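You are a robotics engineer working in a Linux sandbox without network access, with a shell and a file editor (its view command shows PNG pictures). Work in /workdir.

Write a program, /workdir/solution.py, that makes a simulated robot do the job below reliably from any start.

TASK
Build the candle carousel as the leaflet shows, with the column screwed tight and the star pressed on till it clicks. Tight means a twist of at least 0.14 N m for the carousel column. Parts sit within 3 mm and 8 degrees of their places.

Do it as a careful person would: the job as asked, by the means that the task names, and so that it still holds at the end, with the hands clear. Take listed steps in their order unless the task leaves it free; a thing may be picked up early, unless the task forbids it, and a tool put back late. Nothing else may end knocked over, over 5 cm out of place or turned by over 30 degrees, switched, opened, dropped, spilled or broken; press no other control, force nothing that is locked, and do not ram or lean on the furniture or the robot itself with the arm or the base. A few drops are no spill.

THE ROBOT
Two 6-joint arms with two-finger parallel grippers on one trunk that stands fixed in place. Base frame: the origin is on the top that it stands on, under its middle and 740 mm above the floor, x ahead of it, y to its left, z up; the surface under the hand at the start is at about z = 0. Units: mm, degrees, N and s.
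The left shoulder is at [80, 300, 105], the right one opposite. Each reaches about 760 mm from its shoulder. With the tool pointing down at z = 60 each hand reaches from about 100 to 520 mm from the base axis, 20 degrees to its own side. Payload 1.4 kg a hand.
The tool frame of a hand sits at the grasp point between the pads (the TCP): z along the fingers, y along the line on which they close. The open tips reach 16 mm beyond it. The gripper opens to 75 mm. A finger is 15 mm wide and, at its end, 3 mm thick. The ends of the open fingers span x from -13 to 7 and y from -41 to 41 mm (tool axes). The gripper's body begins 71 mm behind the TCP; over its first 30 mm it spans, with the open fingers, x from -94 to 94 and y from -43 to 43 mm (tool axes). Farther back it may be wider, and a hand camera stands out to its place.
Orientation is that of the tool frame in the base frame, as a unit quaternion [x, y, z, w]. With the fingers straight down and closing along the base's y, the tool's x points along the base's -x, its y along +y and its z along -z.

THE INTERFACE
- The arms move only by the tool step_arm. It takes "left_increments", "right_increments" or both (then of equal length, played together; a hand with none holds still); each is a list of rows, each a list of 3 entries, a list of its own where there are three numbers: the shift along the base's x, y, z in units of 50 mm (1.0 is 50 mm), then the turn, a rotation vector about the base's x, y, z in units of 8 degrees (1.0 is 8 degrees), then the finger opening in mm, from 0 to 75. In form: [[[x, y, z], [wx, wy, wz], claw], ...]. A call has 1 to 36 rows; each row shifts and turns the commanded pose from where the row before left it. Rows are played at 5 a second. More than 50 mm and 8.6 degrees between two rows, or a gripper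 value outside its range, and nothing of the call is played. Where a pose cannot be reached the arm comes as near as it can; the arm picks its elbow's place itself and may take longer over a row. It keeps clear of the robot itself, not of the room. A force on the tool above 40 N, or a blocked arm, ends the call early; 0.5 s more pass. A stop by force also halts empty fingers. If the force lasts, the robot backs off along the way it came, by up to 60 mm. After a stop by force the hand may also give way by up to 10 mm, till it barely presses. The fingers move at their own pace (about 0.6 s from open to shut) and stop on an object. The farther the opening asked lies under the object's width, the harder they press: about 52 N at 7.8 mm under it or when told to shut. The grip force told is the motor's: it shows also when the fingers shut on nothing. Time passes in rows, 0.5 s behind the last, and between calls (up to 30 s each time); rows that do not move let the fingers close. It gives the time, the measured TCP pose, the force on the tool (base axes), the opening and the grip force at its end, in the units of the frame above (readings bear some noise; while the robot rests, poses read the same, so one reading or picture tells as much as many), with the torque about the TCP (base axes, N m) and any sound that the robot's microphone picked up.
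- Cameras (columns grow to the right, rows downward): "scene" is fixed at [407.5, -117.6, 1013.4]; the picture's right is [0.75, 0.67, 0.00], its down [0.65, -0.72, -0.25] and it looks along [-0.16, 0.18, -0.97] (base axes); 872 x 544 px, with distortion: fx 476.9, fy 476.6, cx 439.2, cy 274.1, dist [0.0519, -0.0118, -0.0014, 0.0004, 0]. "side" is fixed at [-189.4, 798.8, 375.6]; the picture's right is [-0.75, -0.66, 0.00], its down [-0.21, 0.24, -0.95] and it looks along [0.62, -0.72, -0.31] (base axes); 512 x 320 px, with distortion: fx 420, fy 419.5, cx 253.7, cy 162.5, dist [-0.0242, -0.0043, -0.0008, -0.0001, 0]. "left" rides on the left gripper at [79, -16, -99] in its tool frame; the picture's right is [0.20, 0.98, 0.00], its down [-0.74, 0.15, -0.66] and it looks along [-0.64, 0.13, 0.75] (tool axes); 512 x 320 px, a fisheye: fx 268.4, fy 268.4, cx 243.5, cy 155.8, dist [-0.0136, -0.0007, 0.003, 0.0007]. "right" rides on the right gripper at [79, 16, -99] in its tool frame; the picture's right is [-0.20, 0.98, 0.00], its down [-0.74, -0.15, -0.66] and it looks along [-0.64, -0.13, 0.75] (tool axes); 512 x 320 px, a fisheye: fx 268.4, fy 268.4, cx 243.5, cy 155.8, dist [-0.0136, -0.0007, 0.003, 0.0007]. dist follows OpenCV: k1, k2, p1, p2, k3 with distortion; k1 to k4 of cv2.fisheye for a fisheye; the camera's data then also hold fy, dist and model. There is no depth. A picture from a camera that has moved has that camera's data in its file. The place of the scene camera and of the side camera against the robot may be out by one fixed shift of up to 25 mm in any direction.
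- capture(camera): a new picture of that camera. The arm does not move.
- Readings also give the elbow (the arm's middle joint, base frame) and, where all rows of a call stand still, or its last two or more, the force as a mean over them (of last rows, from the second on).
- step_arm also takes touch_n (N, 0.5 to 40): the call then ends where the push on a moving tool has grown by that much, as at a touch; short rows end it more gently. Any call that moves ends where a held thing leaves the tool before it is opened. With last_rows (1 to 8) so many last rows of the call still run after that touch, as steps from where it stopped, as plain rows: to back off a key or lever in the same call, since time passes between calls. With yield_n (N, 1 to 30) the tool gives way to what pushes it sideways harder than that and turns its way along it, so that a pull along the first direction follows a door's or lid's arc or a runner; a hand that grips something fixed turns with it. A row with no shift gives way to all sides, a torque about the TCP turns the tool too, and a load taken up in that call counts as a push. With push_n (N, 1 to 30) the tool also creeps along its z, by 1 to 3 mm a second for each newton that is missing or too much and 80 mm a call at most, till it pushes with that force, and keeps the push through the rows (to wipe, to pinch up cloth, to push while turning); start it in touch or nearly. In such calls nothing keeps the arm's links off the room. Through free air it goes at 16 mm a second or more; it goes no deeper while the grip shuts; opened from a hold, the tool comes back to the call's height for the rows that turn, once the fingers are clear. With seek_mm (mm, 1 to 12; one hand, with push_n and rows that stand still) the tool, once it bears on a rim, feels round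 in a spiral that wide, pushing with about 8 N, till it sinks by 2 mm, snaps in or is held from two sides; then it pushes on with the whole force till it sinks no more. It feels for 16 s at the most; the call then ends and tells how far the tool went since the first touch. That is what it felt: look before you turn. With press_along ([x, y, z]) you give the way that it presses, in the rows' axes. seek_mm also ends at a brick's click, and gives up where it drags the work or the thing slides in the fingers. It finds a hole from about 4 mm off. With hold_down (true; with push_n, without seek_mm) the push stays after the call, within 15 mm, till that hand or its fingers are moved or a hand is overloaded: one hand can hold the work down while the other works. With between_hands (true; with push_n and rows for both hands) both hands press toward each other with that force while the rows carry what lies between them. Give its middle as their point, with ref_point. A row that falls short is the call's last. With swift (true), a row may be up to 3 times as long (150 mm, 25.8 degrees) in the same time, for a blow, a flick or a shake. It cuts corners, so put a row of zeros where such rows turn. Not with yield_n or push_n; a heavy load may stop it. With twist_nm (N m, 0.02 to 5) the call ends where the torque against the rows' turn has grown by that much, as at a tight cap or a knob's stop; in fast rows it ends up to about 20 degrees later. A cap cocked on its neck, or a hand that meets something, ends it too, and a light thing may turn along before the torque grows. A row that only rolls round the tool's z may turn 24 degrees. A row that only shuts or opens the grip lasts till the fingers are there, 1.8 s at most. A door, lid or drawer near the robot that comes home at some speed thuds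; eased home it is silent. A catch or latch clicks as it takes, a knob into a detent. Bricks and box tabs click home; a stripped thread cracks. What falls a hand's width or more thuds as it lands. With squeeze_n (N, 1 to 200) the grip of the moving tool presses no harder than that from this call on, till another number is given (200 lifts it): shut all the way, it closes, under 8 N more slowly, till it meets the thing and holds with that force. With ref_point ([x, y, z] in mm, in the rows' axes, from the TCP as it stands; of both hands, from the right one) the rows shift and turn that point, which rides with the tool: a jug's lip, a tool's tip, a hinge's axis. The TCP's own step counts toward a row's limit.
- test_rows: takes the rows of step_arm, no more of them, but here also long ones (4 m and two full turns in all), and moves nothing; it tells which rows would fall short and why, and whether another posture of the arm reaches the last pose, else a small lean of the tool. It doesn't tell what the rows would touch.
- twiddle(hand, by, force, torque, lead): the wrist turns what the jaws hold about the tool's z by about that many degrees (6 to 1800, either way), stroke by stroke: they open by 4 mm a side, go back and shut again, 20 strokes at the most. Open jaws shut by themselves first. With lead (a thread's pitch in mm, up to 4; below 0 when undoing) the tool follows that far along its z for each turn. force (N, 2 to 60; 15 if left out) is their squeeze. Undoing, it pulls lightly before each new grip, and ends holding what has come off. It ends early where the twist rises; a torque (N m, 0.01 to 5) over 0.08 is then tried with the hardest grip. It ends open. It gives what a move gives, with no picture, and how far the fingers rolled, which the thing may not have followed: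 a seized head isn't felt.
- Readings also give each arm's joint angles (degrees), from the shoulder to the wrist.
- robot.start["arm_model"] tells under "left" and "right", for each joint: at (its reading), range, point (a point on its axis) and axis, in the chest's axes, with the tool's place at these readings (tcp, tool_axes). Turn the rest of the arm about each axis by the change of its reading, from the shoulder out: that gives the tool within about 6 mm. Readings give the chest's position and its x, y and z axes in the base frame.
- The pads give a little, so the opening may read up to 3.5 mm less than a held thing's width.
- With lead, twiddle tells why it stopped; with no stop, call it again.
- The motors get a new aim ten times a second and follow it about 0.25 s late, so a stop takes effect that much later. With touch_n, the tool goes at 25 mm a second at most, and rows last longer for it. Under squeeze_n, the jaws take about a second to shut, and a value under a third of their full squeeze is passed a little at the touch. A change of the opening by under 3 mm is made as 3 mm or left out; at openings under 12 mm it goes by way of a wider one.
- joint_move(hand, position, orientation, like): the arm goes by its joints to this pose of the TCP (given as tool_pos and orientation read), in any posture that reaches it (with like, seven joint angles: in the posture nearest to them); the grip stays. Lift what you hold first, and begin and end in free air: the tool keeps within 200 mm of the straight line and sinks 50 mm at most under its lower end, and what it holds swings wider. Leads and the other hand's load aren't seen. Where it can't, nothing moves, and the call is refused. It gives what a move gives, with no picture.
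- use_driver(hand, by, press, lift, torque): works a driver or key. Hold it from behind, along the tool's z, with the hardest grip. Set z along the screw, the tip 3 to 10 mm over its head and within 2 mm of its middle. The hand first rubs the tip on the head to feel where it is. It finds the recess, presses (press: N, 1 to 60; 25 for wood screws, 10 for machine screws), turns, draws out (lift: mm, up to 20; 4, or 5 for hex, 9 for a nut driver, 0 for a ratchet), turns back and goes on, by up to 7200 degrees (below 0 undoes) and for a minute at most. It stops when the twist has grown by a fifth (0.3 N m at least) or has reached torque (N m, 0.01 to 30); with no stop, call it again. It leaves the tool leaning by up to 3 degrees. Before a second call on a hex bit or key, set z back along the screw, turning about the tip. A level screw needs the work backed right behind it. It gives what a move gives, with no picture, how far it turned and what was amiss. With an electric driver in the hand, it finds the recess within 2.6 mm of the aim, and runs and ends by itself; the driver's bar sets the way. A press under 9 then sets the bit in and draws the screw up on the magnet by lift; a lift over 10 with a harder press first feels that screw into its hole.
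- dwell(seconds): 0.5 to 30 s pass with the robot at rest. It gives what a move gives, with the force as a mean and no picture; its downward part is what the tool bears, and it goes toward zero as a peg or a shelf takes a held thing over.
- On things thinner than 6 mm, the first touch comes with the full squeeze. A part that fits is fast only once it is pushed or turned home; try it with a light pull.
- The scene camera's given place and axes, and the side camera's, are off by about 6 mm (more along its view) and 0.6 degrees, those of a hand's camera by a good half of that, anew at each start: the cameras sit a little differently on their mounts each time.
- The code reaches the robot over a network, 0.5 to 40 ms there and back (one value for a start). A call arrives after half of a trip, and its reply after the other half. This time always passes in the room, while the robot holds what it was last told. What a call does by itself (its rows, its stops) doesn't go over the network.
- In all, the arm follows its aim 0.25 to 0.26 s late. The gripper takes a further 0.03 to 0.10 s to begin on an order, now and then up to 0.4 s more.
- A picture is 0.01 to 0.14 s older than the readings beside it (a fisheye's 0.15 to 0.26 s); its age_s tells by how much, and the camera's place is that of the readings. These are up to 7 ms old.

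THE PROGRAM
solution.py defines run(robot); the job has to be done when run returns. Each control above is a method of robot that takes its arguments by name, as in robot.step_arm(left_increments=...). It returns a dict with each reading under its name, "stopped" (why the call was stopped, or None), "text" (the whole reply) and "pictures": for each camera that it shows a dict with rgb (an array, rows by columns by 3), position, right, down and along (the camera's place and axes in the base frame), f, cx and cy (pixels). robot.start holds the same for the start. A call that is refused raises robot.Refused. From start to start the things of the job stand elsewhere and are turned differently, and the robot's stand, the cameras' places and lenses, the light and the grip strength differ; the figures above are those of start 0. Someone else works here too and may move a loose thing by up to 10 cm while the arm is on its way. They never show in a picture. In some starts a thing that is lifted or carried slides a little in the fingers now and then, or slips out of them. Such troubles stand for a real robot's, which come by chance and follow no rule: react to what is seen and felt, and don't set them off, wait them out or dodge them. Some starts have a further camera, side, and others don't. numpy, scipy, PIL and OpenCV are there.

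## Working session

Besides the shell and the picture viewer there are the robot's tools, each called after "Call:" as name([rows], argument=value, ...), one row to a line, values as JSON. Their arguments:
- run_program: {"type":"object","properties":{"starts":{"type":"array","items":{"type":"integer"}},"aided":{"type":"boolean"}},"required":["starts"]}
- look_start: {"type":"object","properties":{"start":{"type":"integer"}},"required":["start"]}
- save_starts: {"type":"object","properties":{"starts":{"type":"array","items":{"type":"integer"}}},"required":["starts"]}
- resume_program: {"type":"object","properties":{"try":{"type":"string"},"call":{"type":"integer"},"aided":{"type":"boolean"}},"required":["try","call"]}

Start 0 reads:
time: 0.0
left_tool_pos: [396.4, 294.7, 115.6]
left_orientation: [-0.001, 1.0, -0.006, -0.006]
left_contact_force: [-0.2, -0.3, -0.4]
left_torque: [-0.03, 0.0, 0.0]
left_opening: 75.0
left_grip_force: 0.0
left_joint angles: [0.5, 25.0, 0.0, 76.3, 79.4, 89.3, 0.6]
left_elbow: [191.1, 299.1, 344.0]
right_tool_pos: [398.5, -294.6, 120.7]
right_orientation: [0.001, 1.0, 0.005, -0.012]
right_contact_force: [0.2, -0.3, 0.1]
right_torque: [0.03, -0.03, 0.01]
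right_opening: 75.0
right_grip_force: 0.1
right_joint angles: [0.5, 26.1, 0.0, 73.6, 81.6, 89.4, 0.6]
right_elbow: [196.0, -298.8, 341.9]
chest position: [0.1, 0.1, 105.1]
chest axes: [[1.0, 0.0, 0.0], [0.0, 1.0, 0.0], [0.0, 0.0, 1.0]]
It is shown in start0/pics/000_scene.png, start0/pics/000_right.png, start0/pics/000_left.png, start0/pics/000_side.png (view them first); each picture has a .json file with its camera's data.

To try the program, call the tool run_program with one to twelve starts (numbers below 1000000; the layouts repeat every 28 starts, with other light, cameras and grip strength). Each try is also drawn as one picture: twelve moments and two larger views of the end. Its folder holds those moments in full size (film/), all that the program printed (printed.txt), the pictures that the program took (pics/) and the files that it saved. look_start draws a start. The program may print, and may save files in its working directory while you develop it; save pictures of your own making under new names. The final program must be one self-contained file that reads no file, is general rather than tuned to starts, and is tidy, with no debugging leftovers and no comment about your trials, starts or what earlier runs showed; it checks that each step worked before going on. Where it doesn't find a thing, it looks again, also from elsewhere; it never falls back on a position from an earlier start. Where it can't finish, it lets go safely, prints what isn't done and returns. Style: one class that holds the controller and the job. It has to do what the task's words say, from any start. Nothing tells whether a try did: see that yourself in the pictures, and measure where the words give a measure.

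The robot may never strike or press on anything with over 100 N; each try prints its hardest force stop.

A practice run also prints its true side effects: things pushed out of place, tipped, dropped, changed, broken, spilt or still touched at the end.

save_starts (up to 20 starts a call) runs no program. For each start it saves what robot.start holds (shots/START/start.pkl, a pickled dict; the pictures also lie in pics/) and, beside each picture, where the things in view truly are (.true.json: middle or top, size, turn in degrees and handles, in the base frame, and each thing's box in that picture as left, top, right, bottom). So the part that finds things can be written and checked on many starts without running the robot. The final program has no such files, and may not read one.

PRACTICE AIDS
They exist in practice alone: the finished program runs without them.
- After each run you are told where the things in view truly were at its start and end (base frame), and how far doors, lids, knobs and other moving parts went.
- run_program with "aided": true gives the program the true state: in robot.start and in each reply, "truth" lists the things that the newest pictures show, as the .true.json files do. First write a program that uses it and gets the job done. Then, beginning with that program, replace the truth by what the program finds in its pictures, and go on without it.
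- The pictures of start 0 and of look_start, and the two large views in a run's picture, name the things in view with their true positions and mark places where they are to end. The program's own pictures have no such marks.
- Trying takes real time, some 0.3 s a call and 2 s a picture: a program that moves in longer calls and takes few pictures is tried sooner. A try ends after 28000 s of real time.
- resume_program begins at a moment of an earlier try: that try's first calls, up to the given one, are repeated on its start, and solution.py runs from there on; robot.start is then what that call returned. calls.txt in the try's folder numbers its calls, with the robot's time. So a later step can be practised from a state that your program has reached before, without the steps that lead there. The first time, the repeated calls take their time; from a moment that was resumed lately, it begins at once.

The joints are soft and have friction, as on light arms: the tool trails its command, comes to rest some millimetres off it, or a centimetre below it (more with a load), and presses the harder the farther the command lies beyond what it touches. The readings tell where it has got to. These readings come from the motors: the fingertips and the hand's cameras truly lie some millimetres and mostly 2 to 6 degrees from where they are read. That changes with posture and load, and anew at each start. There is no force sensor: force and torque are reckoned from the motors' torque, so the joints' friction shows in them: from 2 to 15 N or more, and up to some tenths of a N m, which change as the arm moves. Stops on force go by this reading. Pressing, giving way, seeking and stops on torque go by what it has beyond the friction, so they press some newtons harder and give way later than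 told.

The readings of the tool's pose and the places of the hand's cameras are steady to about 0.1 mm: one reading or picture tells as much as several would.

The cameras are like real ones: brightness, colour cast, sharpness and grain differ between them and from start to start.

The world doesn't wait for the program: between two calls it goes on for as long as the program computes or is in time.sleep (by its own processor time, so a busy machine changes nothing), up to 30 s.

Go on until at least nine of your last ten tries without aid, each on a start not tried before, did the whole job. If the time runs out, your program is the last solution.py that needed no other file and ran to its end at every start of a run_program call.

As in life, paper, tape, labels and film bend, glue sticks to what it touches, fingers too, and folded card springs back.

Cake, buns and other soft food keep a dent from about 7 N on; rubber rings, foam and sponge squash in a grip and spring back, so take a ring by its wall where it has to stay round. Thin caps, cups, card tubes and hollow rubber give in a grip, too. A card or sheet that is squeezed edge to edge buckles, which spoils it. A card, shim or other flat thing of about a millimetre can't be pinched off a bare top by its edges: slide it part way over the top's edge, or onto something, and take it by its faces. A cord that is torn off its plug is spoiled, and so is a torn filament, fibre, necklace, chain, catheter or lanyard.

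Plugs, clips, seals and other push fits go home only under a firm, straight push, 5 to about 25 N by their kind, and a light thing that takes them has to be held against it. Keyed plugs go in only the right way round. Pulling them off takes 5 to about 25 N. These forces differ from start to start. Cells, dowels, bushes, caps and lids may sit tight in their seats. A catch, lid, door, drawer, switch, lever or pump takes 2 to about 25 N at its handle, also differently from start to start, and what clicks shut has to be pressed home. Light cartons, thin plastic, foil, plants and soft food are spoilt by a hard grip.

```bash
cd /workdir; ls -laR . | head -60; cat start0/pics/*.json; nproc; free -g; python3 -V
```

```text
.:
total 16
drwxr-xr-x  4 agent agent 4096 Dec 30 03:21 .
drwxr-xr-x 22 root  root  4096 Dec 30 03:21 ..
drwxr-xr-x  2 agent agent 4096 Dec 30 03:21 pics
drwxr-xr-x  3 agent agent 4096 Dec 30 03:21 start0

./pics:
total 8
drwxr-xr-x 2 agent agent 4096 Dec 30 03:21 .
drwxr-xr-x 4 agent agent 4096 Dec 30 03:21 ..

./start0:
total 12
drwxr-xr-x 3 agent agent 4096 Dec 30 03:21 .
drwxr-xr-x 4 agent agent 4096 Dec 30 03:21 ..
drwxr-xr-x 2 agent agent 4096 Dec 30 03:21 pics

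./start0/pics:
total 1520
drwxr-xr-x 2 agent agent   4096 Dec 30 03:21 .
drwxr-xr-x 3 agent agent   4096 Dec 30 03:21 ..
-rw-r--r-- 1 agent agent    272 Jan  1  1970 000_left.json
-rw-r--r-- 1 agent agent 270859 Jan  1  1970 000_left.png
-rw-r--r-- 1 agent agent    273 Jan  1  1970 000_right.json
-rw-r--r-- 1 agent agent 230948 Jan  1  1970 000_right.png
-rw-r--r-- 1 agent agent    275 Jan  1  1970 000_scene.json
-rw-r--r-- 1 agent agent 740109 Jan  1  1970 000_scene.png
-rw-r--r-- 1 agent agent    278 Jan  1  1970 000_side.json
-rw-r--r-- 1 agent agent 281381 Jan  1  1970 000_side.png
{"position": [319.2, 279.5, 216.2], "right": [-0.2056, 0.9786, -0.0084], "down": [0.7464, 0.1624, 0.6453], "along": [0.6329, 0.1264, -0.7639], "f": 268.4, "cx": 243.5, "cy": 155.8, "fy": 268.4, "dist": [-0.0136, -0.0007, 0.003, 0.0007], "model": "fisheye", "age_s": 0.226}{"position": [321.8, -278.8, 221.7], "right": [0.2025, 0.9792, 0.0053], "down": [0.7536, -0.1594, 0.6376], "along": [0.6253, -0.1251, -0.7703], "f": 268.4, "cx": 243.5, "cy": 155.8, "fy": 268.4, "dist": [-0.0136, -0.0007, 0.003, 0.0007], "model": "fisheye", "age_s": 0.258}{"position": [407.5, -117.6, 1013.4], "right": [0.7461, 0.6658, 0.0], "down": [0.6451, -0.7229, -0.2476], "along": [-0.1649, 0.1847, -0.9689], "f": 476.9, "cx": 439.2, "cy": 274.1, "fy": 476.6, "dist": [0.0519, -0.0118, -0.0014, 0.0004, 0], "model": "radial", "age_s": 0.088}{"position": [-189.4, 798.8, 375.6], "right": [-0.7542, -0.6566, 0.0], "down": [-0.2052, 0.2357, -0.9499], "along": [0.6237, -0.7164, -0.3125], "f": 420.0, "cx": 253.7, "cy": 162.5, "fy": 419.5, "dist": [-0.0242, -0.0043, -0.0008, -0.0001, 0], "model": "radial", "age_s": 0.088}2
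               total        used        free      shared  buff/cache   available
Mem:               3           0           3           0           0           3
Swap:              0           0           0
Python 3.13.15
```

View /workdir/start0/pics/000_scene.png

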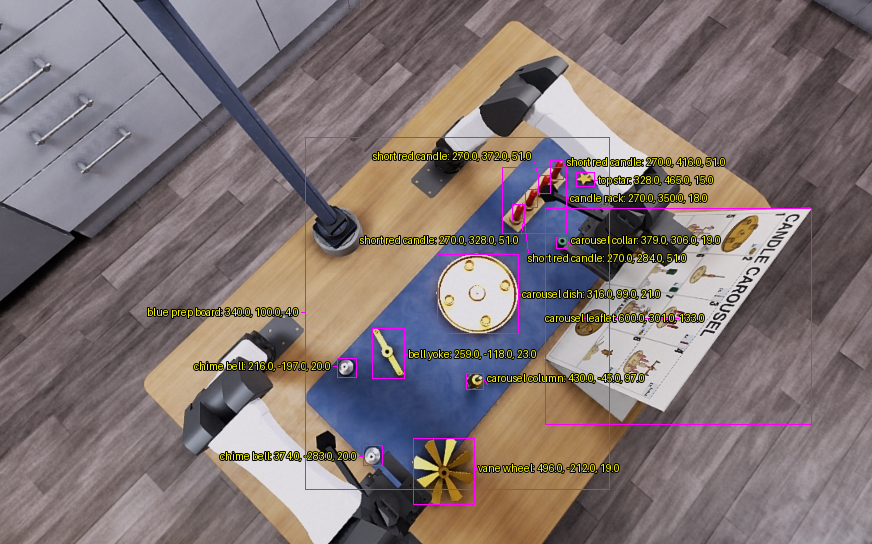

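View /workdir/start0/pics/000_right.png

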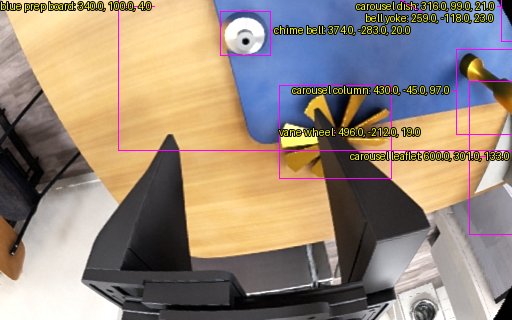

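View /workdir/start0/pics/000_left.png

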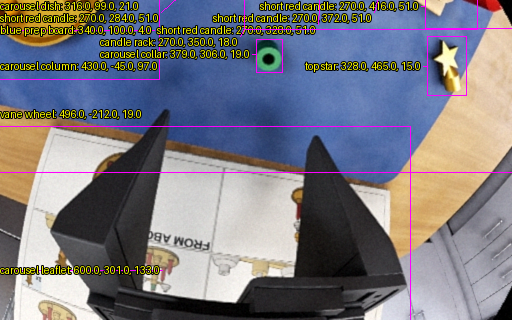

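View /workdir/start0/pics/000_side.png

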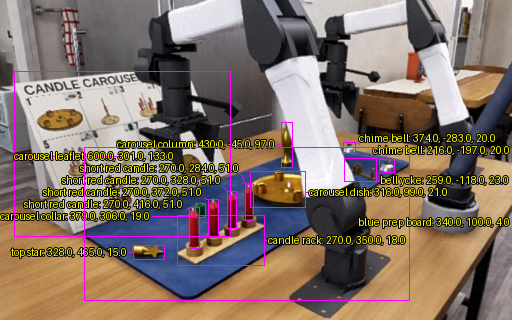

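Call:
save_starts(starts=[0,1,2,3,4,5,6,7,8,9,10,11,12,13,14,15,16,17,18,19])

```text
shots/0: start.pkl, pics/000_scene.true.json, pics/000_right.true.json, pics/000_left.true.json, pics/000_side.true.json
shots/1: start.pkl, pics/000_scene.true.json, pics/000_right.true.json, pics/000_left.true.json, pics/000_side.true.json
shots/2: start.pkl, pics/000_scene.true.json, pics/000_right.true.json, pics/000_left.true.json, pics/000_side.true.json
shots/3: start.pkl, pics/000_scene.true.json, pics/000_right.true.json, pics/000_left.true.json, pics/000_side.true.json
shots/4: start.pkl, pics/000_scene.true.json, pics/000_right.true.json, pics/000_left.true.json, pics/000_side.true.json
shots/5: start.pkl, pics/000_scene.true.json, pics/000_right.true.json, pics/000_left.true.json, pics/000_side.true.json
shots/6: start.pkl, pics/000_scene.true.json, pics/000_right.true.json, pics/000_left.true.json, pics/000_side.true.json
shots/7: start.pkl, pics/000_scene.true.json, pics/000_right.true.json, pics/000_left.true.json, pics/000_side.true.json
shots/8: start.pkl, pics/000_scene.true.json, pics/000_right.true.json, pics/000_left.true.json, pics/000_side.true.json
shots/9: start.pkl, pics/000_scene.true.json, pics/000_right.true.json, pics/000_left.true.json, pics/000_side.true.json
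shots/10: start.pkl, pics/000_scene.true.json, pics/000_right.true.json, pics/000_left.true.json, pics/000_side.true.json
shots/11: start.pkl, pics/000_scene.true.json, pics/000_right.true.json, pics/000_left.true.json, pics/000_side.true.json
shots/12: start.pkl, pics/000_scene.true.json, pics/000_right.true.json, pics/000_left.true.json, pics/000_side.true.json
shots/13: start.pkl, pics/000_scene.true.json, pics/000_right.true.json, pics/000_left.true.json, pics/000_side.true.json
shots/14: start.pkl, pics/000_scene.true.json, pics/000_right.true.json, pics/000_left.true.json, pics/000_side.true.json
shots/15: start.pkl, pics/000_scene.true.json, pics/000_right.true.json, pics/000_left.true.json, pics/000_side.true.json
shots/16: start.pkl, pics/000_scene.true.json, pics/000_right.true.json, pics/000_left.true.json, pics/000_side.true.json
shots/17: start.pkl, pics/000_scene.true.json, pics/000_right.true.json, pics/000_left.true.json, pics/000_side.true.json
shots/18: start.pkl, pics/000_scene.true.json, pics/000_right.true.json, pics/000_left.true.json, pics/000_side.true.json
shots/19: start.pkl, pics/000_scene.true.json, pics/000_right.true.json, pics/000_left.true.json, pics/000_side.true.json
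```

Call:
save_starts(starts=[20,21,22,23,24,25,26,27])

```text
shots/20: start.pkl, pics/000_scene.true.json, pics/000_right.true.json, pics/000_left.true.json, pics/000_side.true.json
shots/21: start.pkl, pics/000_scene.true.json, pics/000_right.true.json, pics/000_left.true.json, pics/000_side.true.json
shots/22: start.pkl, pics/000_scene.true.json, pics/000_right.true.json, pics/000_left.true.json, pics/000_side.true.json
shots/23: start.pkl, pics/000_scene.true.json, pics/000_right.true.json, pics/000_left.true.json, pics/000_side.true.json
shots/24: start.pkl, pics/000_scene.true.json, pics/000_right.true.json, pics/000_left.true.json, pics/000_side.true.json
shots/25: start.pkl, pics/000_scene.true.json, pics/000_right.true.json, pics/000_left.true.json, pics/000_side.true.json
shots/26: start.pkl, pics/000_scene.true.json, pics/000_right.true.json, pics/000_left.true.json, pics/000_side.true.json
shots/27: start.pkl, pics/000_scene.true.json, pics/000_right.true.json, pics/000_left.true.json, pics/000_side.true.json
```

```bash
cd /workdir; ls shots/0 shots/0/pics; cat shots/0/pics/000_scene.true.json; python3 -c "
import pickle
d=pickle.load(open('shots/0/start.pkl','rb'))
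for k,v in d.items():
    if k=='pictures':
        for c,p in v.items(): print(c,{a:(b if a!='rgb' else b.shape) for a,b in p.items()})
    else: print(k,repr(v))
"; pip list 2>/dev/null
```

```text
shots/0:
pics
start.pkl

shots/0/pics:
000_left.json
000_left.png
000_left.true.json
000_right.json
000_right.png
000_right.true.json
000_scene.json
000_scene.png
000_scene.true.json
000_side.json
000_side.png
000_side.true.json
{"time_s": 0.0, "things": [{"name": "carousel dish", "centre": [316.0, 99.0, 21.0], "size": [172.0, 172.0, 26.0], "yaw": -78.0, "tilt": 0, "foot_top_z": [8.0, 34.0], "box": [437, 254, 518, 333]}, {"name": "short red candle", "centre": [270.0, 416.0, 51.0], "size": [15.0, 15.0, 76.0], "yaw": -90.0, "tilt": 0, "foot_top_z": [13.0, 89.0], "box": [550, 160, 563, 179]}, {"name": "short red candle", "centre": [270.0, 372.0, 51.0], "size": [15.0, 15.0, 76.0], "yaw": -90.0, "tilt": 0, "foot_top_z": [13.0, 89.0], "box": [538, 175, 550, 193]}, {"name": "short red candle", "centre": [270.0, 328.0, 51.0], "size": [15.0, 15.0, 76.0], "yaw": -90.0, "tilt": 0, "foot_top_z": [13.0, 89.0], "box": [525, 189, 537, 207]}, {"name": "short red candle", "centre": [270.0, 284.0, 51.0], "size": [15.0, 15.0, 76.0], "yaw": -90.0, "tilt": 0, "foot_top_z": [13.0, 89.0], "box": [512, 204, 524, 221]}, {"name": "bell yoke", "centre": [259.0, -118.0, 23.0], "size": [112.0, 22.0, 29.0], "yaw": -17.0, "tilt": 0, "foot_top_z": [8.0, 37.0], "box": [372, 328, 404, 378]}, {"name": "chime bell", "centre": [216.0, -197.0, 20.0], "size": [38.0, 38.0, 24.0], "yaw": 78.0, "tilt": 0, "foot_top_z": [8.0, 32.0], "box": [337, 358, 356, 377]}, {"name": "chime bell", "centre": [374.0, -283.0, 20.0], "size": [38.0, 38.0, 24.0], "yaw": -86.0, "tilt": 0, "foot_top_z": [8.0, 32.0], "box": [363, 445, 382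, 465]}, {"name": "carousel collar", "centre": [379.0, 306.0, 19.0], "size": [18.0, 18.0, 22.0], "yaw": 54.0, "tilt": 0, "foot_top_z": [8.0, 30.0], "box": [556, 237, 567, 248]}, {"name": "vane wheel", "centre": [496.0, -212.0, 19.0], "size": [124.0, 124.0, 24.0], "yaw": 115.0, "tilt": 8, "foot_top_z": [-4.0, 43.0], "box": [413, 438, 474, 504]}, {"name": "carousel column", "centre": [430.0, -45.0, 97.0], "size": [28.0, 28.0, 178.0], "yaw": -90.0, "tilt": 0, "foot_top_z": [8.0, 186.0], "box": [466, 373, 483, 389]}, {"name": "top star", "centre": [328.0, 465.0, 15.0], "size": [34.0, 18.0, 49.0], "yaw": -45.0, "tilt": 100, "foot_top_z": [0.0, 30.0], "box": [576, 172, 594, 186]}, {"name": "candle rack", "centre": [270.0, 350.0, 18.0], "size": [170.0, 48.0, 20.0], "yaw": -90.0, "tilt": 0, "foot_top_z": [8.0, 28.0], "box": [502, 167, 566, 233]}, {"name": "carousel leaflet", "centre": [600.0, 301.0, 133.0], "size": [420.0, 193.0, 265.0], "yaw": -89.0, "tilt": 0, "foot_top_z": [0.0, 265.0], "box": [545, 208, 811, 424]}, {"name": "blue prep board", "centre": [340.0, 100.0, 4.0], "size": [800.0, 300.0, 8.0], "yaw": -90.0, "tilt": 0, "foot_top_z": [0.0, 8.0], "box": [305, 137, 609, 489]}]}stopped None
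text 'time: 0.0\nleft_tool_pos: [396.4, 294.7, 115.6]\nleft_orientation: [-0.001, 1.0, -0.006, -0.006]\nleft_contact_force: [-0.2, -0.3, -0.4]\nleft_torque: [-0.03, 0.0, 0.0]\nleft_opening: 75.0\nleft_grip_force: 0.0\nleft_joint angles: [0.5, 25.0, 0.0, 76.3, 79.4, 89.3, 0.6]\nleft_elbow: [191.1, 299.1, 344.0]\nright_tool_pos: [398.5, -294.6, 120.7]\nright_orientation: [0.001, 1.0, 0.005, -0.012]\nright_contact_force: [0.2, -0.3, 0.1]\nright_torque: [0.03, -0.03, 0.01]\nright_opening: 75.0\nright_grip_force: 0.1\nright_joint angles: [0.5, 26.1, 0.0, 73.6, 81.6, 89.4, 0.6]\nright_elbow: [196.0, -298.8, 341.9]\nchest position: [0.1, 0.1, 105.1]\nchest axes: [[1.0, 0.0, 0.0], [0.0, 1.0, 0.0], [0.0, 0.0, 1.0]]'
time 0.0
left_tool_pos [396.4, 294.7, 115.6]
left_orientation [-0.001, 1.0, -0.006, -0.006]
left_contact_force [-0.2, -0.3, -0.4]
left_torque [-0.03, 0.0, 0.0]
left_opening 75.0
left_grip_force 0.0
left_joint angles [0.5, 25.0, 0.0, 76.3, 79.4, 89.3, 0.6]
left_elbow [191.1, 299.1, 344.0]
right_tool_pos [398.5, -294.6, 120.7]
right_orientation [0.001, 1.0, 0.005, -0.012]
right_contact_force [0.2, -0.3, 0.1]
right_torque [0.03, -0.03, 0.01]
right_opening 75.0
right_grip_force 0.1
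right_joint angles [0.5, 26.1, 0.0, 73.6, 81.6, 89.4, 0.6]
right_elbow [196.0, -298.8, 341.9]
chest position [0.1, 0.1, 105.1]
chest axes [[1.0, 0.0, 0.0], [0.0, 1.0, 0.0], [0.0, 0.0, 1.0]]
scene {'position': array([ 407.5, -117.6, 1013.4]), 'right': array([0.7461, 0.6658, 0.    ]), 'down': array([ 0.6451, -0.7229, -0.2476]), 'along': array([-0.1649,  0.1847, -0.9689]), 'f': 476.9, 'cx': 439.2, 'cy': 274.1, 'fy': 476.6, 'dist': array([ 0.0519, -0.0118, -0.0014,  0.0004,  0.    ]), 'model': 'radial', 'age_s': 0.088, 'rgb': (544, 872, 3)}
right {'position': array([ 321.8, -278.8,  221.7]), 'right': array([0.2025, 0.9792, 0.0053]), 'down': array([ 0.7536, -0.1594,  0.6376]), 'along': array([ 0.6253, -0.1251, -0.7703]), 'f': 268.4, 'cx': 243.5, 'cy': 155.8, 'fy': 268.4, 'dist': array([-0.0136, -0.0007,  0.003 ,  0.0007]), 'model': 'fisheye', 'age_s': 0.258, 'rgb': (320, 512, 3)}
left {'position': array([319.2, 279.5, 216.2]), 'right': array([-0.2056,  0.9786, -0.0084]), 'down': array([0.7464, 0.1624, 0.6453]), 'along': array([ 0.6329,  0.1264, -0.7639]), 'f': 268.4, 'cx': 243.5, 'cy': 155.8, 'fy': 268.4, 'dist': array([-0.0136, -0.0007,  0.003 ,  0.0007]), 'model': 'fisheye', 'age_s': 0.226, 'rgb': (320, 512, 3)}
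side {'position': array([-189.4,  798.8,  375.6]), 'right': array([-0.7542, -0.6566,  0.    ]), 'down': array([-0.2052,  0.2357, -0.9499]), 'along': array([ 0.6237, -0.7164, -0.3125]), 'f': 420.0, 'cx': 253.7, 'cy': 162.5, 'fy': 419.5, 'dist': array([-0.0242, -0.0043, -0.0008, -0.0001,  0.    ]), 'model': 'radial', 'age_s': 0.088, 'rgb': (320, 512, 3)}
arm_model {'left': {'at': [0.5, 24.96, 0.0, 76.31, 79.44, 89.32, 0.56], 'range': [[-148.0, 173.0], [-88.0, 118.0], [0.0, 0.0], [2.0, 175.0], [-88.0, 88.0], [2.0, 178.0], [-118.0, 118.0]], 'point': [[60.0, 300.0, -40.9], [80.0, 299.8, 0.0], [80.0, 299.8, 0.0], [191.4, 298.8, 239.4], [443.4, 296.6, 250.3], [482.0, 296.3, 175.9], [442.1, 296.3, 141.0]], 'axis': [[0.0, 0.0, -1.0], [0.0087, 1.0, 0.0], [0.0, 0.0, 0.0], [0.0087, 1.0, 0.0], [0.0087, 1.0, 0.0], [0.9999, -0.0087, -0.0123], [0.0124, 0.0118, 0.9999]], 'slides': [False, False, False, False, False, False, False], 'tcp': [396.4, 294.7, 10.6], 'tool_axes': [[-0.9999, -0.0011, 0.0125], [-0.0013, 0.9999, -0.0118], [-0.0124, -0.0118, -0.9999]]}, 'right': {'at': [0.54, 26.13, 0.0, 73.55, 81.6, 89.42, 0.61], 'range': [[-148.0, 173.0], [-88.0, 118.0], [0.0, 0.0], [2.0, 175.0], [-88.0, 88.0], [2.0, 178.0], [-118.0, 118.0]], 'point': [[60.0, -300.0, -40.9], [80.0, -299.8, 0.0], [80.0, -299.8, 0.0], [196.3, -298.7, 237.0], [447.9, -296.3, 255.0], [485.7, -296.0, 180.1], [445.4, -296.0, 145.7]], 'axis': [[0.0, 0.0, 1.0], [-0.0095, 1.0, 0.0], [0.0, 0.0, 0.0], [-0.0095, 1.0, 0.0], [-0.0095, 1.0, 0.0], [-0.9997, -0.0095, 0.0225], [-0.0226, 0.0099, -0.9997]], 'slides': [False, False, False, False, False, False, False], 'tcp': [398.5, -294.6, 15.7], 'tool_axes': [[-0.9997, 0.0012, 0.0226], [0.0014, 1.0, 0.0099], [-0.0226, 0.0099, -0.9997]]}}
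```

```bash
cd /workdir; python3 -c "
import json
for s in range(28):
    t=json.load(open(f'shots/{s}/pics/000_scene.true.json'))['things']
    print('--',s)
    for x in t:
        print('  ',x['name'],x['centre'],x['size'],x['yaw'],x['tilt'],x['foot_top_z'], {k:v for k,v in x.items() if k not in('name','centre','size','yaw','tilt','foot_top_z','box')} or '')
" > all_truth.txt; head -100 all_truth.txt; python3 -c "import cv2, scipy, numpy; print(cv2.__version__, scipy.__version__, numpy.__version__)"; python3 -c "import matplotlib"; python3 -c "import sklearn"; python3 -c "import torch"; which gcc g++ cc
```

```text
-- 0
   carousel dish [316.0, 99.0, 21.0] [172.0, 172.0, 26.0] -78.0 0 [8.0, 34.0] 
   short red candle [270.0, 416.0, 51.0] [15.0, 15.0, 76.0] -90.0 0 [13.0, 89.0] 
   short red candle [270.0, 372.0, 51.0] [15.0, 15.0, 76.0] -90.0 0 [13.0, 89.0] 
   short red candle [270.0, 328.0, 51.0] [15.0, 15.0, 76.0] -90.0 0 [13.0, 89.0] 
   short red candle [270.0, 284.0, 51.0] [15.0, 15.0, 76.0] -90.0 0 [13.0, 89.0] 
   bell yoke [259.0, -118.0, 23.0] [112.0, 22.0, 29.0] -17.0 0 [8.0, 37.0] 
   chime bell [216.0, -197.0, 20.0] [38.0, 38.0, 24.0] 78.0 0 [8.0, 32.0] 
   chime bell [374.0, -283.0, 20.0] [38.0, 38.0, 24.0] -86.0 0 [8.0, 32.0] 
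   carousel collar [379.0, 306.0, 19.0] [18.0, 18.0, 22.0] 54.0 0 [8.0, 30.0] 
   vane wheel [496.0, -212.0, 19.0] [124.0, 124.0, 24.0] 115.0 8 [-4.0, 43.0] 
   carousel column [430.0, -45.0, 97.0] [28.0, 28.0, 178.0] -90.0 0 [8.0, 186.0] 
   top star [328.0, 465.0, 15.0] [34.0, 18.0, 49.0] -45.0 100 [0.0, 30.0] 
   candle rack [270.0, 350.0, 18.0] [170.0, 48.0, 20.0] -90.0 0 [8.0, 28.0] 
   carousel leaflet [600.0, 301.0, 133.0] [420.0, 193.0, 265.0] -89.0 0 [0.0, 265.0] 
   blue prep board [340.0, 100.0, 4.0] [800.0, 300.0, 8.0] -90.0 0 [0.0, 8.0] 
-- 1
   carousel dish [364.0, 8.0, 21.0] [172.0, 172.0, 26.0] 90.0 0 [8.0, 34.0] 
   short red candle [270.0, 316.0, 51.0] [15.0, 15.0, 76.0] -90.0 0 [13.0, 89.0] 
   short red candle [270.0, 272.0, 51.0] [15.0, 15.0, 76.0] -90.0 0 [13.0, 89.0] 
   short red candle [270.0, 228.0, 51.0] [15.0, 15.0, 76.0] -90.0 0 [13.0, 89.0] 
   short red candle [270.0, 184.0, 51.0] [15.0, 15.0, 76.0] -90.0 0 [13.0, 89.0] 
   bell yoke [261.0, -268.0, 23.0] [112.0, 22.0, 29.0] -134.0 0 [8.0, 37.0] 
   chime bell [179.0, -383.0, 17.0] [38.0, 38.0, 24.0] -129.0 17 [-2.0, 36.0] 
   chime bell [339.0, -148.0, 20.0] [38.0, 38.0, 24.0] -2.0 0 [8.0, 32.0] 
   carousel collar [414.0, 153.0, 19.0] [18.0, 18.0, 22.0] 8.0 0 [8.0, 30.0] 
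   vane wheel [466.0, -281.0, 20.0] [124.0, 124.0, 24.0] 55.0 0 [8.0, 32.0] 
   carousel column [430.0, -145.0, 97.0] [28.0, 28.0, 178.0] -90.0 0 [8.0, 186.0] 
   top star [418.0, 236.0, 15.0] [34.0, 18.0, 49.0] 132.0 100 [0.0, 30.0] 
   candle rack [270.0, 250.0, 18.0] [170.0, 48.0, 20.0] -90.0 0 [8.0, 28.0] 
   carousel leaflet [588.0, 200.0, 133.0] [420.0, 193.0, 265.0] -90.0 0 [0.0, 265.0] 
   blue prep board [340.0, 0.0, 4.0] [800.0, 300.0, 8.0] -90.0 0 [0.0, 8.0] 
-- 2
   carousel dish [340.0, 100.0, 21.0] [172.0, 172.0, 26.0] -90.0 0 [8.0, 34.0] 
   short red candle [270.0, 416.0, 51.0] [15.0, 15.0, 76.0] -90.0 0 [13.0, 89.0] 
   short red candle [270.0, 372.0, 51.0] [15.0, 15.0, 76.0] -90.0 0 [13.0, 89.0] 
   short red candle [270.0, 328.0, 51.0] [15.0, 15.0, 76.0] -90.0 0 [13.0, 89.0] 
   short red candle [270.0, 284.0, 51.0] [15.0, 15.0, 76.0] -90.0 0 [13.0, 89.0] 
   bell yoke [184.0, -68.0, 22.0] [112.0, 22.0, 29.0] -179.0 8 [0.0, 44.0] 
   chime bell [333.0, -296.0, 20.0] [38.0, 38.0, 24.0] 54.0 0 [8.0, 32.0] 
   chime bell [252.0, -117.0, 20.0] [38.0, 38.0, 24.0] 7.0 0 [8.0, 32.0] 
   carousel collar [386.0, 345.0, 19.0] [18.0, 18.0, 22.0] 177.0 0 [8.0, 30.0] 
   vane wheel [448.0, -166.0, 20.0] [124.0, 124.0, 24.0] -171.0 0 [8.0, 32.0] 
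   carousel column [430.0, -45.0, 97.0] [28.0, 28.0, 178.0] -90.0 0 [8.0, 186.0] 
   top star [355.0, 269.0, 15.0] [34.0, 18.0, 49.0] 150.0 100 [0.0, 30.0] 
   candle rack [270.0, 350.0, 18.0] [170.0, 48.0, 20.0] -90.0 0 [8.0, 28.0] 
   carousel leaflet [598.0, 306.0, 133.0] [420.0, 193.0, 265.0] -91.0 0 [0.0, 265.0] 
   blue prep board [340.0, 100.0, 4.0] [800.0, 300.0, 8.0] -90.0 0 [0.0, 8.0] 
-- 3
   carousel dish [282.0, -65.0, 21.0] [172.0, 172.0, 26.0] -118.0 0 [8.0, 34.0] 
   short red candle [220.0, 216.0, 51.0] [15.0, 15.0, 76.0] -90.0 0 [13.0, 89.0] 
   short red candle [220.0, 172.0, 51.0] [15.0, 15.0, 76.0] -90.0 0 [13.0, 89.0] 
   short red candle [220.0, 128.0, 51.0] [15.0, 15.0, 76.0] -90.0 0 [13.0, 89.0] 
   short red candle [220.0, 84.0, 51.0] [15.0, 15.0, 76.0] -90.0 0 [13.0, 89.0] 
   bell yoke [128.0, -243.0, 18.0] [112.0, 22.0, 29.0] 94.0 30 [-2.0, 38.0] 
   chime bell [145.0, -479.0, 20.0] [38.0, 38.0, 24.0] 69.0 0 [8.0, 32.0] 
   chime bell [180.0, -336.0, 20.0] [38.0, 38.0, 24.0] -88.0 0 [8.0, 32.0] 
   carousel collar [406.0, 199.0, 19.0] [18.0, 18.0, 22.0] -80.0 0 [8.0, 30.0] 
   vane wheel [398.0, -380.0, 20.0] [124.0, 124.0, 24.0] -42.0 0 [8.0, 32.0] 
   carousel column [380.0, -245.0, 97.0] [28.0, 28.0, 178.0] -90.0 0 [8.0, 186.0] 
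   top star [387.0, 252.0, 15.0] [34.0, 18.0, 49.0] -39.0 100 [0.0, 30.0] 
   carousel leaflet [545.0, 117.0, 133.0] [420.0, 193.0, 265.0] -90.0 0 [0.0, 265.0] 
   candle rack [220.0, 150.0, 18.0] [170.0, 48.0, 20.0] -90.0 0 [8.0, 28.0] 
   blue prep board [290.0, -100.0, 4.0] [800.0, 300.0, 8.0] -90.0 0 [0.0, 8.0] 
-- 4
   carousel dish [330.0, 1.0, 21.0] [172.0, 172.0, 26.0] -90.0 0 [8.0, 34.0] 
   short red candle [262.0, 317.0, 51.0] [15.0, 15.0, 76.0] -90.0 0 [13.0, 89.0] 
   short red candle [262.0, 273.0, 51.0] [15.0, 15.0, 76.0] -90.0 0 [13.0, 89.0] 
   short red candle [261.0, 229.0, 51.0] [15.0, 15.0, 76.0] -90.0 0 [13.0, 89.0] 
   short red candle [261.0, 185.0, 51.0] [15.0, 15.0, 76.0] -90.0 0 [13.0, 89.0] 
   bell yoke [293.0, -137.0, 23.0] [112.0, 22.0, 29.0] 171.0 0 [8.0, 37.0] 
   chime bell [189.0, -14.0, 20.0] [38.0, 38.0, 24.0] 27.0 0 [8.0, 32.0] 
   chime bell [312.0, -394.0, 20.0] [38.0, 38.0, 24.0] 174.0 0 [8.0, 32.0] 
   carousel collar [370.0, 261.0, 19.0] [18.0, 18.0, 22.0] -180.0 0 [8.0, 30.0] 
   vane wheel [441.0, -266.0, 20.0] [124.0, 124.0, 24.0] 29.0 0 [8.0, 32.0] 
   carousel column [419.0, -145.0, 97.0] [28.0, 28.0, 178.0] -90.0 0 [8.0, 186.0] 
   top star [361.0, 338.0, 15.0] [34.0, 18.0, 49.0] 41.0 100 [0.0, 30.0] 
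   candle rack [262.0, 251.0, 18.0] [170.0, 48.0, 20.0] -90.0 0 [8.0, 28.0] 
   carousel leaflet [588.0, 200.0, 133.0] [420.0, 193.0, 265.0] -90.0 0 [0.0, 265.0] 
   blue prep board [330.0, 1.0, 4.0] [800.0, 300.0, 8.0] -90.0 0 [0.0, 8.0] 
-- 5
   carousel dish [311.0, 113.0, 21.0] [172.0, 172.0, 26.0] 32.0 0 [8.0, 34.0] 
   short red candle [270.0, 416.0, 51.0] [15.0, 15.0, 76.0] -90.0 0 [13.0, 89.0] 
   short red candle [270.0, 372.0, 51.0] [15.0, 15.0, 76.0] -90.0 0 [13.0, 89.0] 
   short red candle [270.0, 328.0, 51.0] [15.0, 15.0, 76.0] -90.0 0 [13.0, 89.0] 
   short red candle [270.0, 284.0, 51.0] [15.0, 15.0, 76.0] -90.0 0 [13.0, 89.0] 
   bell yoke [221.0, -144.0, 23.0] [112.0, 22.0, 29.0] 21.0 0 [8.0, 37.0] 
   chime bell [316.0, -298.0, 20.0] [38.0, 38.0, 24.0] -21.0 0 [8.0, 32.0] 
   chime bell [215.0, -297.0, 20.0] [38.0, 38.0, 24.0] -9.0 0 [8.0, 32.0] 
   carousel collar [463.0, 222.0, 19.0] [18.0, 18.0, 22.0] -115.0 0 [8.0, 30.0] 
   vane wheel [432.0, -163.0, 20.0] [124.0, 124.0, 24.0] 32.0 0 [8.0, 32.0] 
   carousel column [430.0, -45.0, 97.0] [28.0, 28.0, 178.0] -90.0 0 [8.0, 186.0] 
   top star [369.0, 424.0, 15.0] [34.0, 18.0, 49.0] -81.0 100 [0.0, 30.0] 
   candle rack [270.0, 350.0, 18.0] [170.0, 48.0, 20.0] -90.0 0 [8.0, 28.0] 
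   carousel leaflet [594.0, 300.0, 133.0] [420.0, 193.0, 265.0] -89.0 0 [0.0, 265.0] 
   blue prep board [340.0, 100.0, 4.0] [800.0, 300.0, 8.0] -90.0 0 [0.0, 8.0] 
-- 6
   carousel dish [282.0, 8.0, 21.0] [172.0, 172.0, 26.0] -91.0 0 [8.0, 34.0] 
   short red candle [217.0, 325.0, 51.0] [15.0, 15.0, 76.0] -91.0 0 [13.0, 89.0] 
   short red candle [216.0, 281.0, 51.0] [15.0, 15.0, 76.0] -91.0 0 [13.0, 89.0] 
4.12.0 1.16.1 2.3.5Traceback (most recent call last):
  File "<string>", line 1, in <module>
    import matplotlib
ModuleNotFoundError: No module named 'matplotlib'
Traceback (most recent call last):
  File "<string>", line 1, in <module>
    import sklearn
ModuleNotFoundError: No module named 'sklearn'
Traceback (most recent call last):
  File "<string>", line 1, in <module>
    import torch
ModuleNotFoundError: No module named 'torch'
which: no gcc in (/usr/local/sbin:/usr/local/bin:/usr/sbin:/usr/bin:/sbin:/bin)
which: no g++ in (/usr/local/sbin:/usr/local/bin:/usr/sbin:/usr/bin:/sbin:/bin)
which: no cc in (/usr/local/sbin:/usr/local/bin:/usr/sbin:/usr/bin:/sbin:/bin)
```

```bash
cd /workdir; mkdir -p tmp; python3 -c "
import cv2, numpy as np
for k in range(0,28,4):
    ims=[cv2.imread(f'shots/{s}/pics/000_scene.png') for s in range(k,k+4)]
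    for s,im in zip(range(k,k+4),ims): cv2.putText(im,str(s),(10,30),0,1,(0,255,255),2)
    cv2.imwrite(f'tmp/m{k}.png',np.vstack([np.hstack(ims[:2]),np.hstack(ims[2:])]))
"
```

```text
(no output)
```

View /workdir/tmp/m0.png

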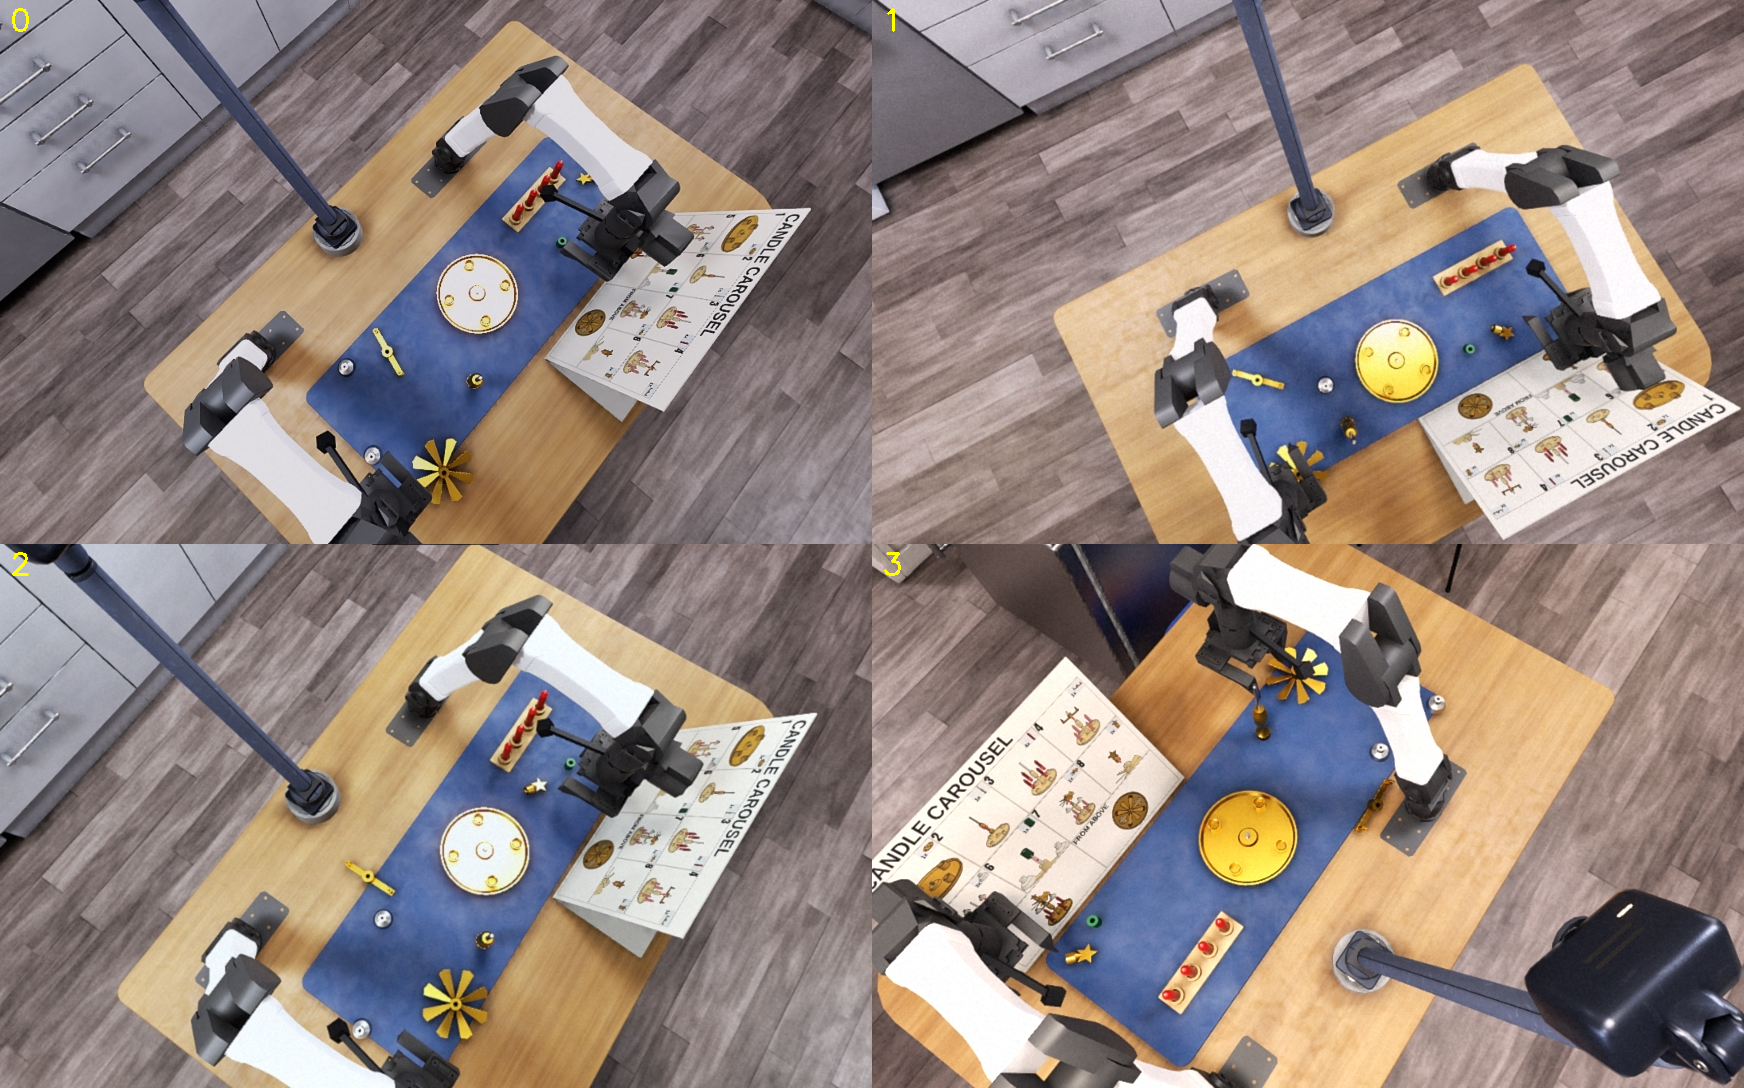

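```bash
cd /workdir; python3 -c "
import json
for s in range(28):
    t=json.load(open(f'shots/{s}/pics/000_scene.true.json'))['things']
    o=[]
    for x in t:
        n=x['name'].split()[-1]
        if n=='candle': continue
        c=x['centre']
        o.append(f\"{n[:4]}({c[0]:.0f},{c[1]:.0f},{c[2]:.0f})\"+(f\"y{x['yaw']:.0f}\" if n in('dish','yoke','star','rack','leaflet') else '')+(f\"t{x['tilt']}\" if x['tilt'] and not (n=='star' and x['tilt']==100) else ''))
    print(s,' '.join(sorted(o)))
"; cut -c1-200 all_truth.txt | awk '{print}' | grep -v '^--' | sed -E 's/\[[^]]*\] (\[[^]]*\]).*/\1/' | sort | uniq -c
```

```text
0 bell(216,-197,20) bell(374,-283,20) boar(340,100,4) coll(379,306,19) colu(430,-45,97) dish(316,99,21)y-78 leaf(600,301,133)y-89 rack(270,350,18)y-90 star(328,465,15)y-45 whee(496,-212,19)t8 yoke(259,-118,23)y-17
1 bell(179,-383,17)t17 bell(339,-148,20) boar(340,0,4) coll(414,153,19) colu(430,-145,97) dish(364,8,21)y90 leaf(588,200,133)y-90 rack(270,250,18)y-90 star(418,236,15)y132 whee(466,-281,20) yoke(261,-268,23)y-134
2 bell(252,-117,20) bell(333,-296,20) boar(340,100,4) coll(386,345,19) colu(430,-45,97) dish(340,100,21)y-90 leaf(598,306,133)y-91 rack(270,350,18)y-90 star(355,269,15)y150 whee(448,-166,20) yoke(184,-68,22)y-179t8
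3 bell(145,-479,20) bell(180,-336,20) boar(290,-100,4) coll(406,199,19) colu(380,-245,97) dish(282,-65,21)y-118 leaf(545,117,133)y-90 rack(220,150,18)y-90 star(387,252,15)y-39 whee(398,-380,20) yoke(128,-243,18)y94t30
4 bell(189,-14,20) bell(312,-394,20) boar(330,1,4) coll(370,261,19) colu(419,-145,97) dish(330,1,21)y-90 leaf(588,200,133)y-90 rack(262,251,18)y-90 star(361,338,15)y41 whee(441,-266,20) yoke(293,-137,23)y171
5 bell(215,-297,20) bell(316,-298,20) boar(340,100,4) coll(463,222,19) colu(430,-45,97) dish(311,113,21)y32 leaf(594,300,133)y-89 rack(270,350,18)y-90 star(369,424,15)y-81 whee(432,-163,20) yoke(221,-144,23)y21
6 bell(177,-375,20) bell(368,-219,20) boar(282,8,4) coll(401,181,19) colu(370,-139,97) dish(282,8,21)y-91 leaf(541,199,133)y-91 rack(216,259,18)y-91 star(305,233,15)y51 whee(346,-363,20) yoke(243,-145,23)y-160
7 bell(130,-167,17)t18 bell(149,-429,20) boar(290,-50,4) coll(309,324,19) colu(380,-195,97) dish(290,-50,21)y-90 leaf(553,143,133)y-91 rack(220,200,18)y-90 star(302,154,15)y-14 whee(315,-436,20) yoke(274,-264,23)y143
8 bell(172,-463,17)t16 bell(208,-266,20) boar(290,-50,4) coll(289,297,19) colu(380,-195,97) dish(311,-28,21)y-13 leaf(548,95,133)y-91 rack(220,200,18)y-90 star(359,177,15)y7 whee(399,-400,20) yoke(250,-194,23)y-169
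9 bell(157,-238,20) bell(265,8,20) boar(290,150,4) coll(384,308,19) colu(380,5,97) dish(290,150,21)y-90 leaf(550,377,133)y-89 rack(220,400,18)y-90 star(326,312,15)y89 whee(362,-192,20) yoke(134,-11,22)y-154t8
10 bell(202,-342,20) bell(214,-416,20) boar(323,-18,4) coll(367,216,19) colu(413,-163,97) dish(323,-18,21)y-90 leaf(596,122,133)y-87 rack(253,232,18)y-90 star(441,172,15)y104 whee(451,-292,20) yoke(212,-168,23)y-158
11 bell(190,17,20) bell(196,-214,20) boar(328,94,4) coll(390,271,19) colu(421,-49,97) dish(344,90,21)y-22 leaf(600,337,133)y-91 rack(253,343,18)y-89 star(441,244,15)y86 whee(442,-210,20) yoke(254,-338,11)y3t90
12 bell(180,-221,19)t25 bell(212,-298,20) boar(327,92,4) coll(334,414,19) colu(421,-51,97) dish(327,92,21)y-89 leaf(598,342,133)y-92 rack(251,340,18)y-89 star(441,225,15)y-12 whee(427,-175,20) yoke(184,-26,23)y98
13 bell(347,-151,20) bell(461,-113,20) boar(340,100,4) coll(324,395,19) colu(430,-45,97) dish(340,100,21)y-90 leaf(606,348,133)y-91 rack(270,350,18)y-90 star(429,428,15)y-166 whee(479,-238,20) yoke(181,-117,20)y-75t18
14 bell(180,-32,20) bell(232,-277,20) boar(325,18,4) coll(443,373,19) colu(411,-129,97) dish(338,39,21)y99 leaf(588,200,133)y-90 rack(261,270,18)y-91 star(386,273,15)y151 whee(412,-241,20) yoke(182,-203,23)y28
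15 bell(193,-110,20) bell(235,-289,20) boar(336,108,4) coll(352,287,19) colu(427,-37,97) dish(336,108,21)y-90 leaf(600,235,133)y-90 rack(266,357,18)y-90 star(355,344,15)y-28 whee(483,-166,20) yoke(291,-79,23)y76
16 bell(202,-200,20) bell(329,-264,20) boar(340,100,4) coll(442,457,19) colu(430,-45,97) dish(340,100,21)y-90 leaf(599,311,133)y-90 rack(270,350,18)y-90 star(372,311,15)y40 whee(447,-191,20) yoke(309,-116,23)y-89
17 bell(214,-360,20) bell(314,-372,20) boar(340,0,4) coll(451,135,19) colu(430,-145,97) dish(340,0,21)y-90 leaf(591,217,133)y-90 rack(270,250,18)y-90 star(372,386,15)y-102 whee(421,-235,20) yoke(304,-211,23)y-107
18 bell(203,-411,17)t17 bell(291,-346,20) boar(340,0,4) coll(467,166,19) colu(430,-145,97) dish(365,36,21)y163 leaf(597,181,133)y-92 rack(270,250,18)y-90 star(451,299,15)y-54 whee(439,-287,20) yoke(219,-228,23)y113
19 bell(197,-234,18)t20 bell(306,-89,20) boar(322,177,4) coll(440,421,19) colu(414,33,97) dish(349,183,21)y10 leaf(603,286,133)y-90 rack(248,426,18)y-89 star(351,378,15)y136 whee(197,-110,20) yoke(180,60,23)y-75
20 bell(191,-192,20) bell(404,-265,20) boar(316,113,4) coll(325,403,19) colu(406,-32,97) dish(328,123,21)y96 leaf(588,370,133)y-92 rack(245,363,18)y-90 star(372,378,15)y-147 whee(296,-260,20) yoke(254,-84,23)y136
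21 bell(286,-238,20) bell(290,-408,18)t21 boar(340,0,4) coll(388,131,19) colu(430,-145,97) dish(340,0,21)y-90 leaf(592,220,133)y-91 rack(270,250,18)y-90 star(422,172,15)y-166 whee(456,-324,20) yoke(191,-237,23)y-87
22 bell(314,-270,20) bell(393,-279,20) boar(340,100,4) coll(375,381,19) colu(430,-45,97) dish(340,100,21)y-90 leaf(593,324,133)y-89 rack(270,350,18)y-90 star(451,310,15)y36 whee(410,-170,20) yoke(238,-126,23)y-70
23 bell(234,-383,20) bell(298,-310,20) boar(333,0,4) coll(427,356,19) colu(423,-145,97) dish(333,0,21)y-90 leaf(598,174,133)y-92 rack(265,250,18)y-90 star(414,134,15)y116 whee(469,-307,20) yoke(221,-172,23)y150
24 bell(240,-252,20) bell(367,-44,20) boar(340,100,4) coll(331,314,19) colu(430,-45,97) dish(357,120,21)y70 leaf(588,300,133)y-90 rack(270,350,18)y-90 star(403,316,15)y-90 whee(367,-270,20) yoke(194,-79,23)y-164
25 bell(147,-226,20) bell(263,-224,20) boar(290,150,4) coll(381,483,19) colu(380,5,97) dish(290,150,21)y-90 leaf(543,354,133)y-90 rack(220,400,18)y-90 star(305,532,15)y-83 whee(434,-167,20) yoke(153,-6,23)y-169
26 bell(240,-298,20) bell(295,-62,20) boar(205,100,-231) boar(325,80,4) coll(358,388,19) colu(414,-65,97) dish(313,114,21)y-167 leaf(588,300,133)y-90 rack(256,330,18)y-90 star(358,476,15)y85 whee(471,-227,20) yoke(299,-284,23)y103
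27 bell(341,-306,20) bell(347,-186,20) boar(326,10,4) coll(363,288,19) colu(415,-136,97) dish(314,33,21)y-64 leaf(588,200,133)y-90 rack(259,261,18)y-90 star(448,299,15)y-105 whee(459,-250,20) yoke(249,-153,23)y149
     28    bell yoke [112.0, 22.0, 29.0]
     28    blue prep board [800.0, 300.0, 8.0]
     28    candle rack [170.0, 48.0, 20.0]
     28    carousel collar [18.0, 18.0, 22.0]
     28    carousel column [28.0, 28.0, 178.0]
     28    carousel dish [172.0, 172.0, 26.0]
     28    carousel leaflet [420.0, 193.0, 265.0]
     56    chime bell [38.0, 38.0, 24.0]
      1    grey prep board [860.0, 340.0, 8.0]
    112    short red candle [15.0, 15.0, 76.0]
     28    top star [34.0, 18.0, 49.0]
     28    vane wheel [124.0, 124.0, 24.0]
```

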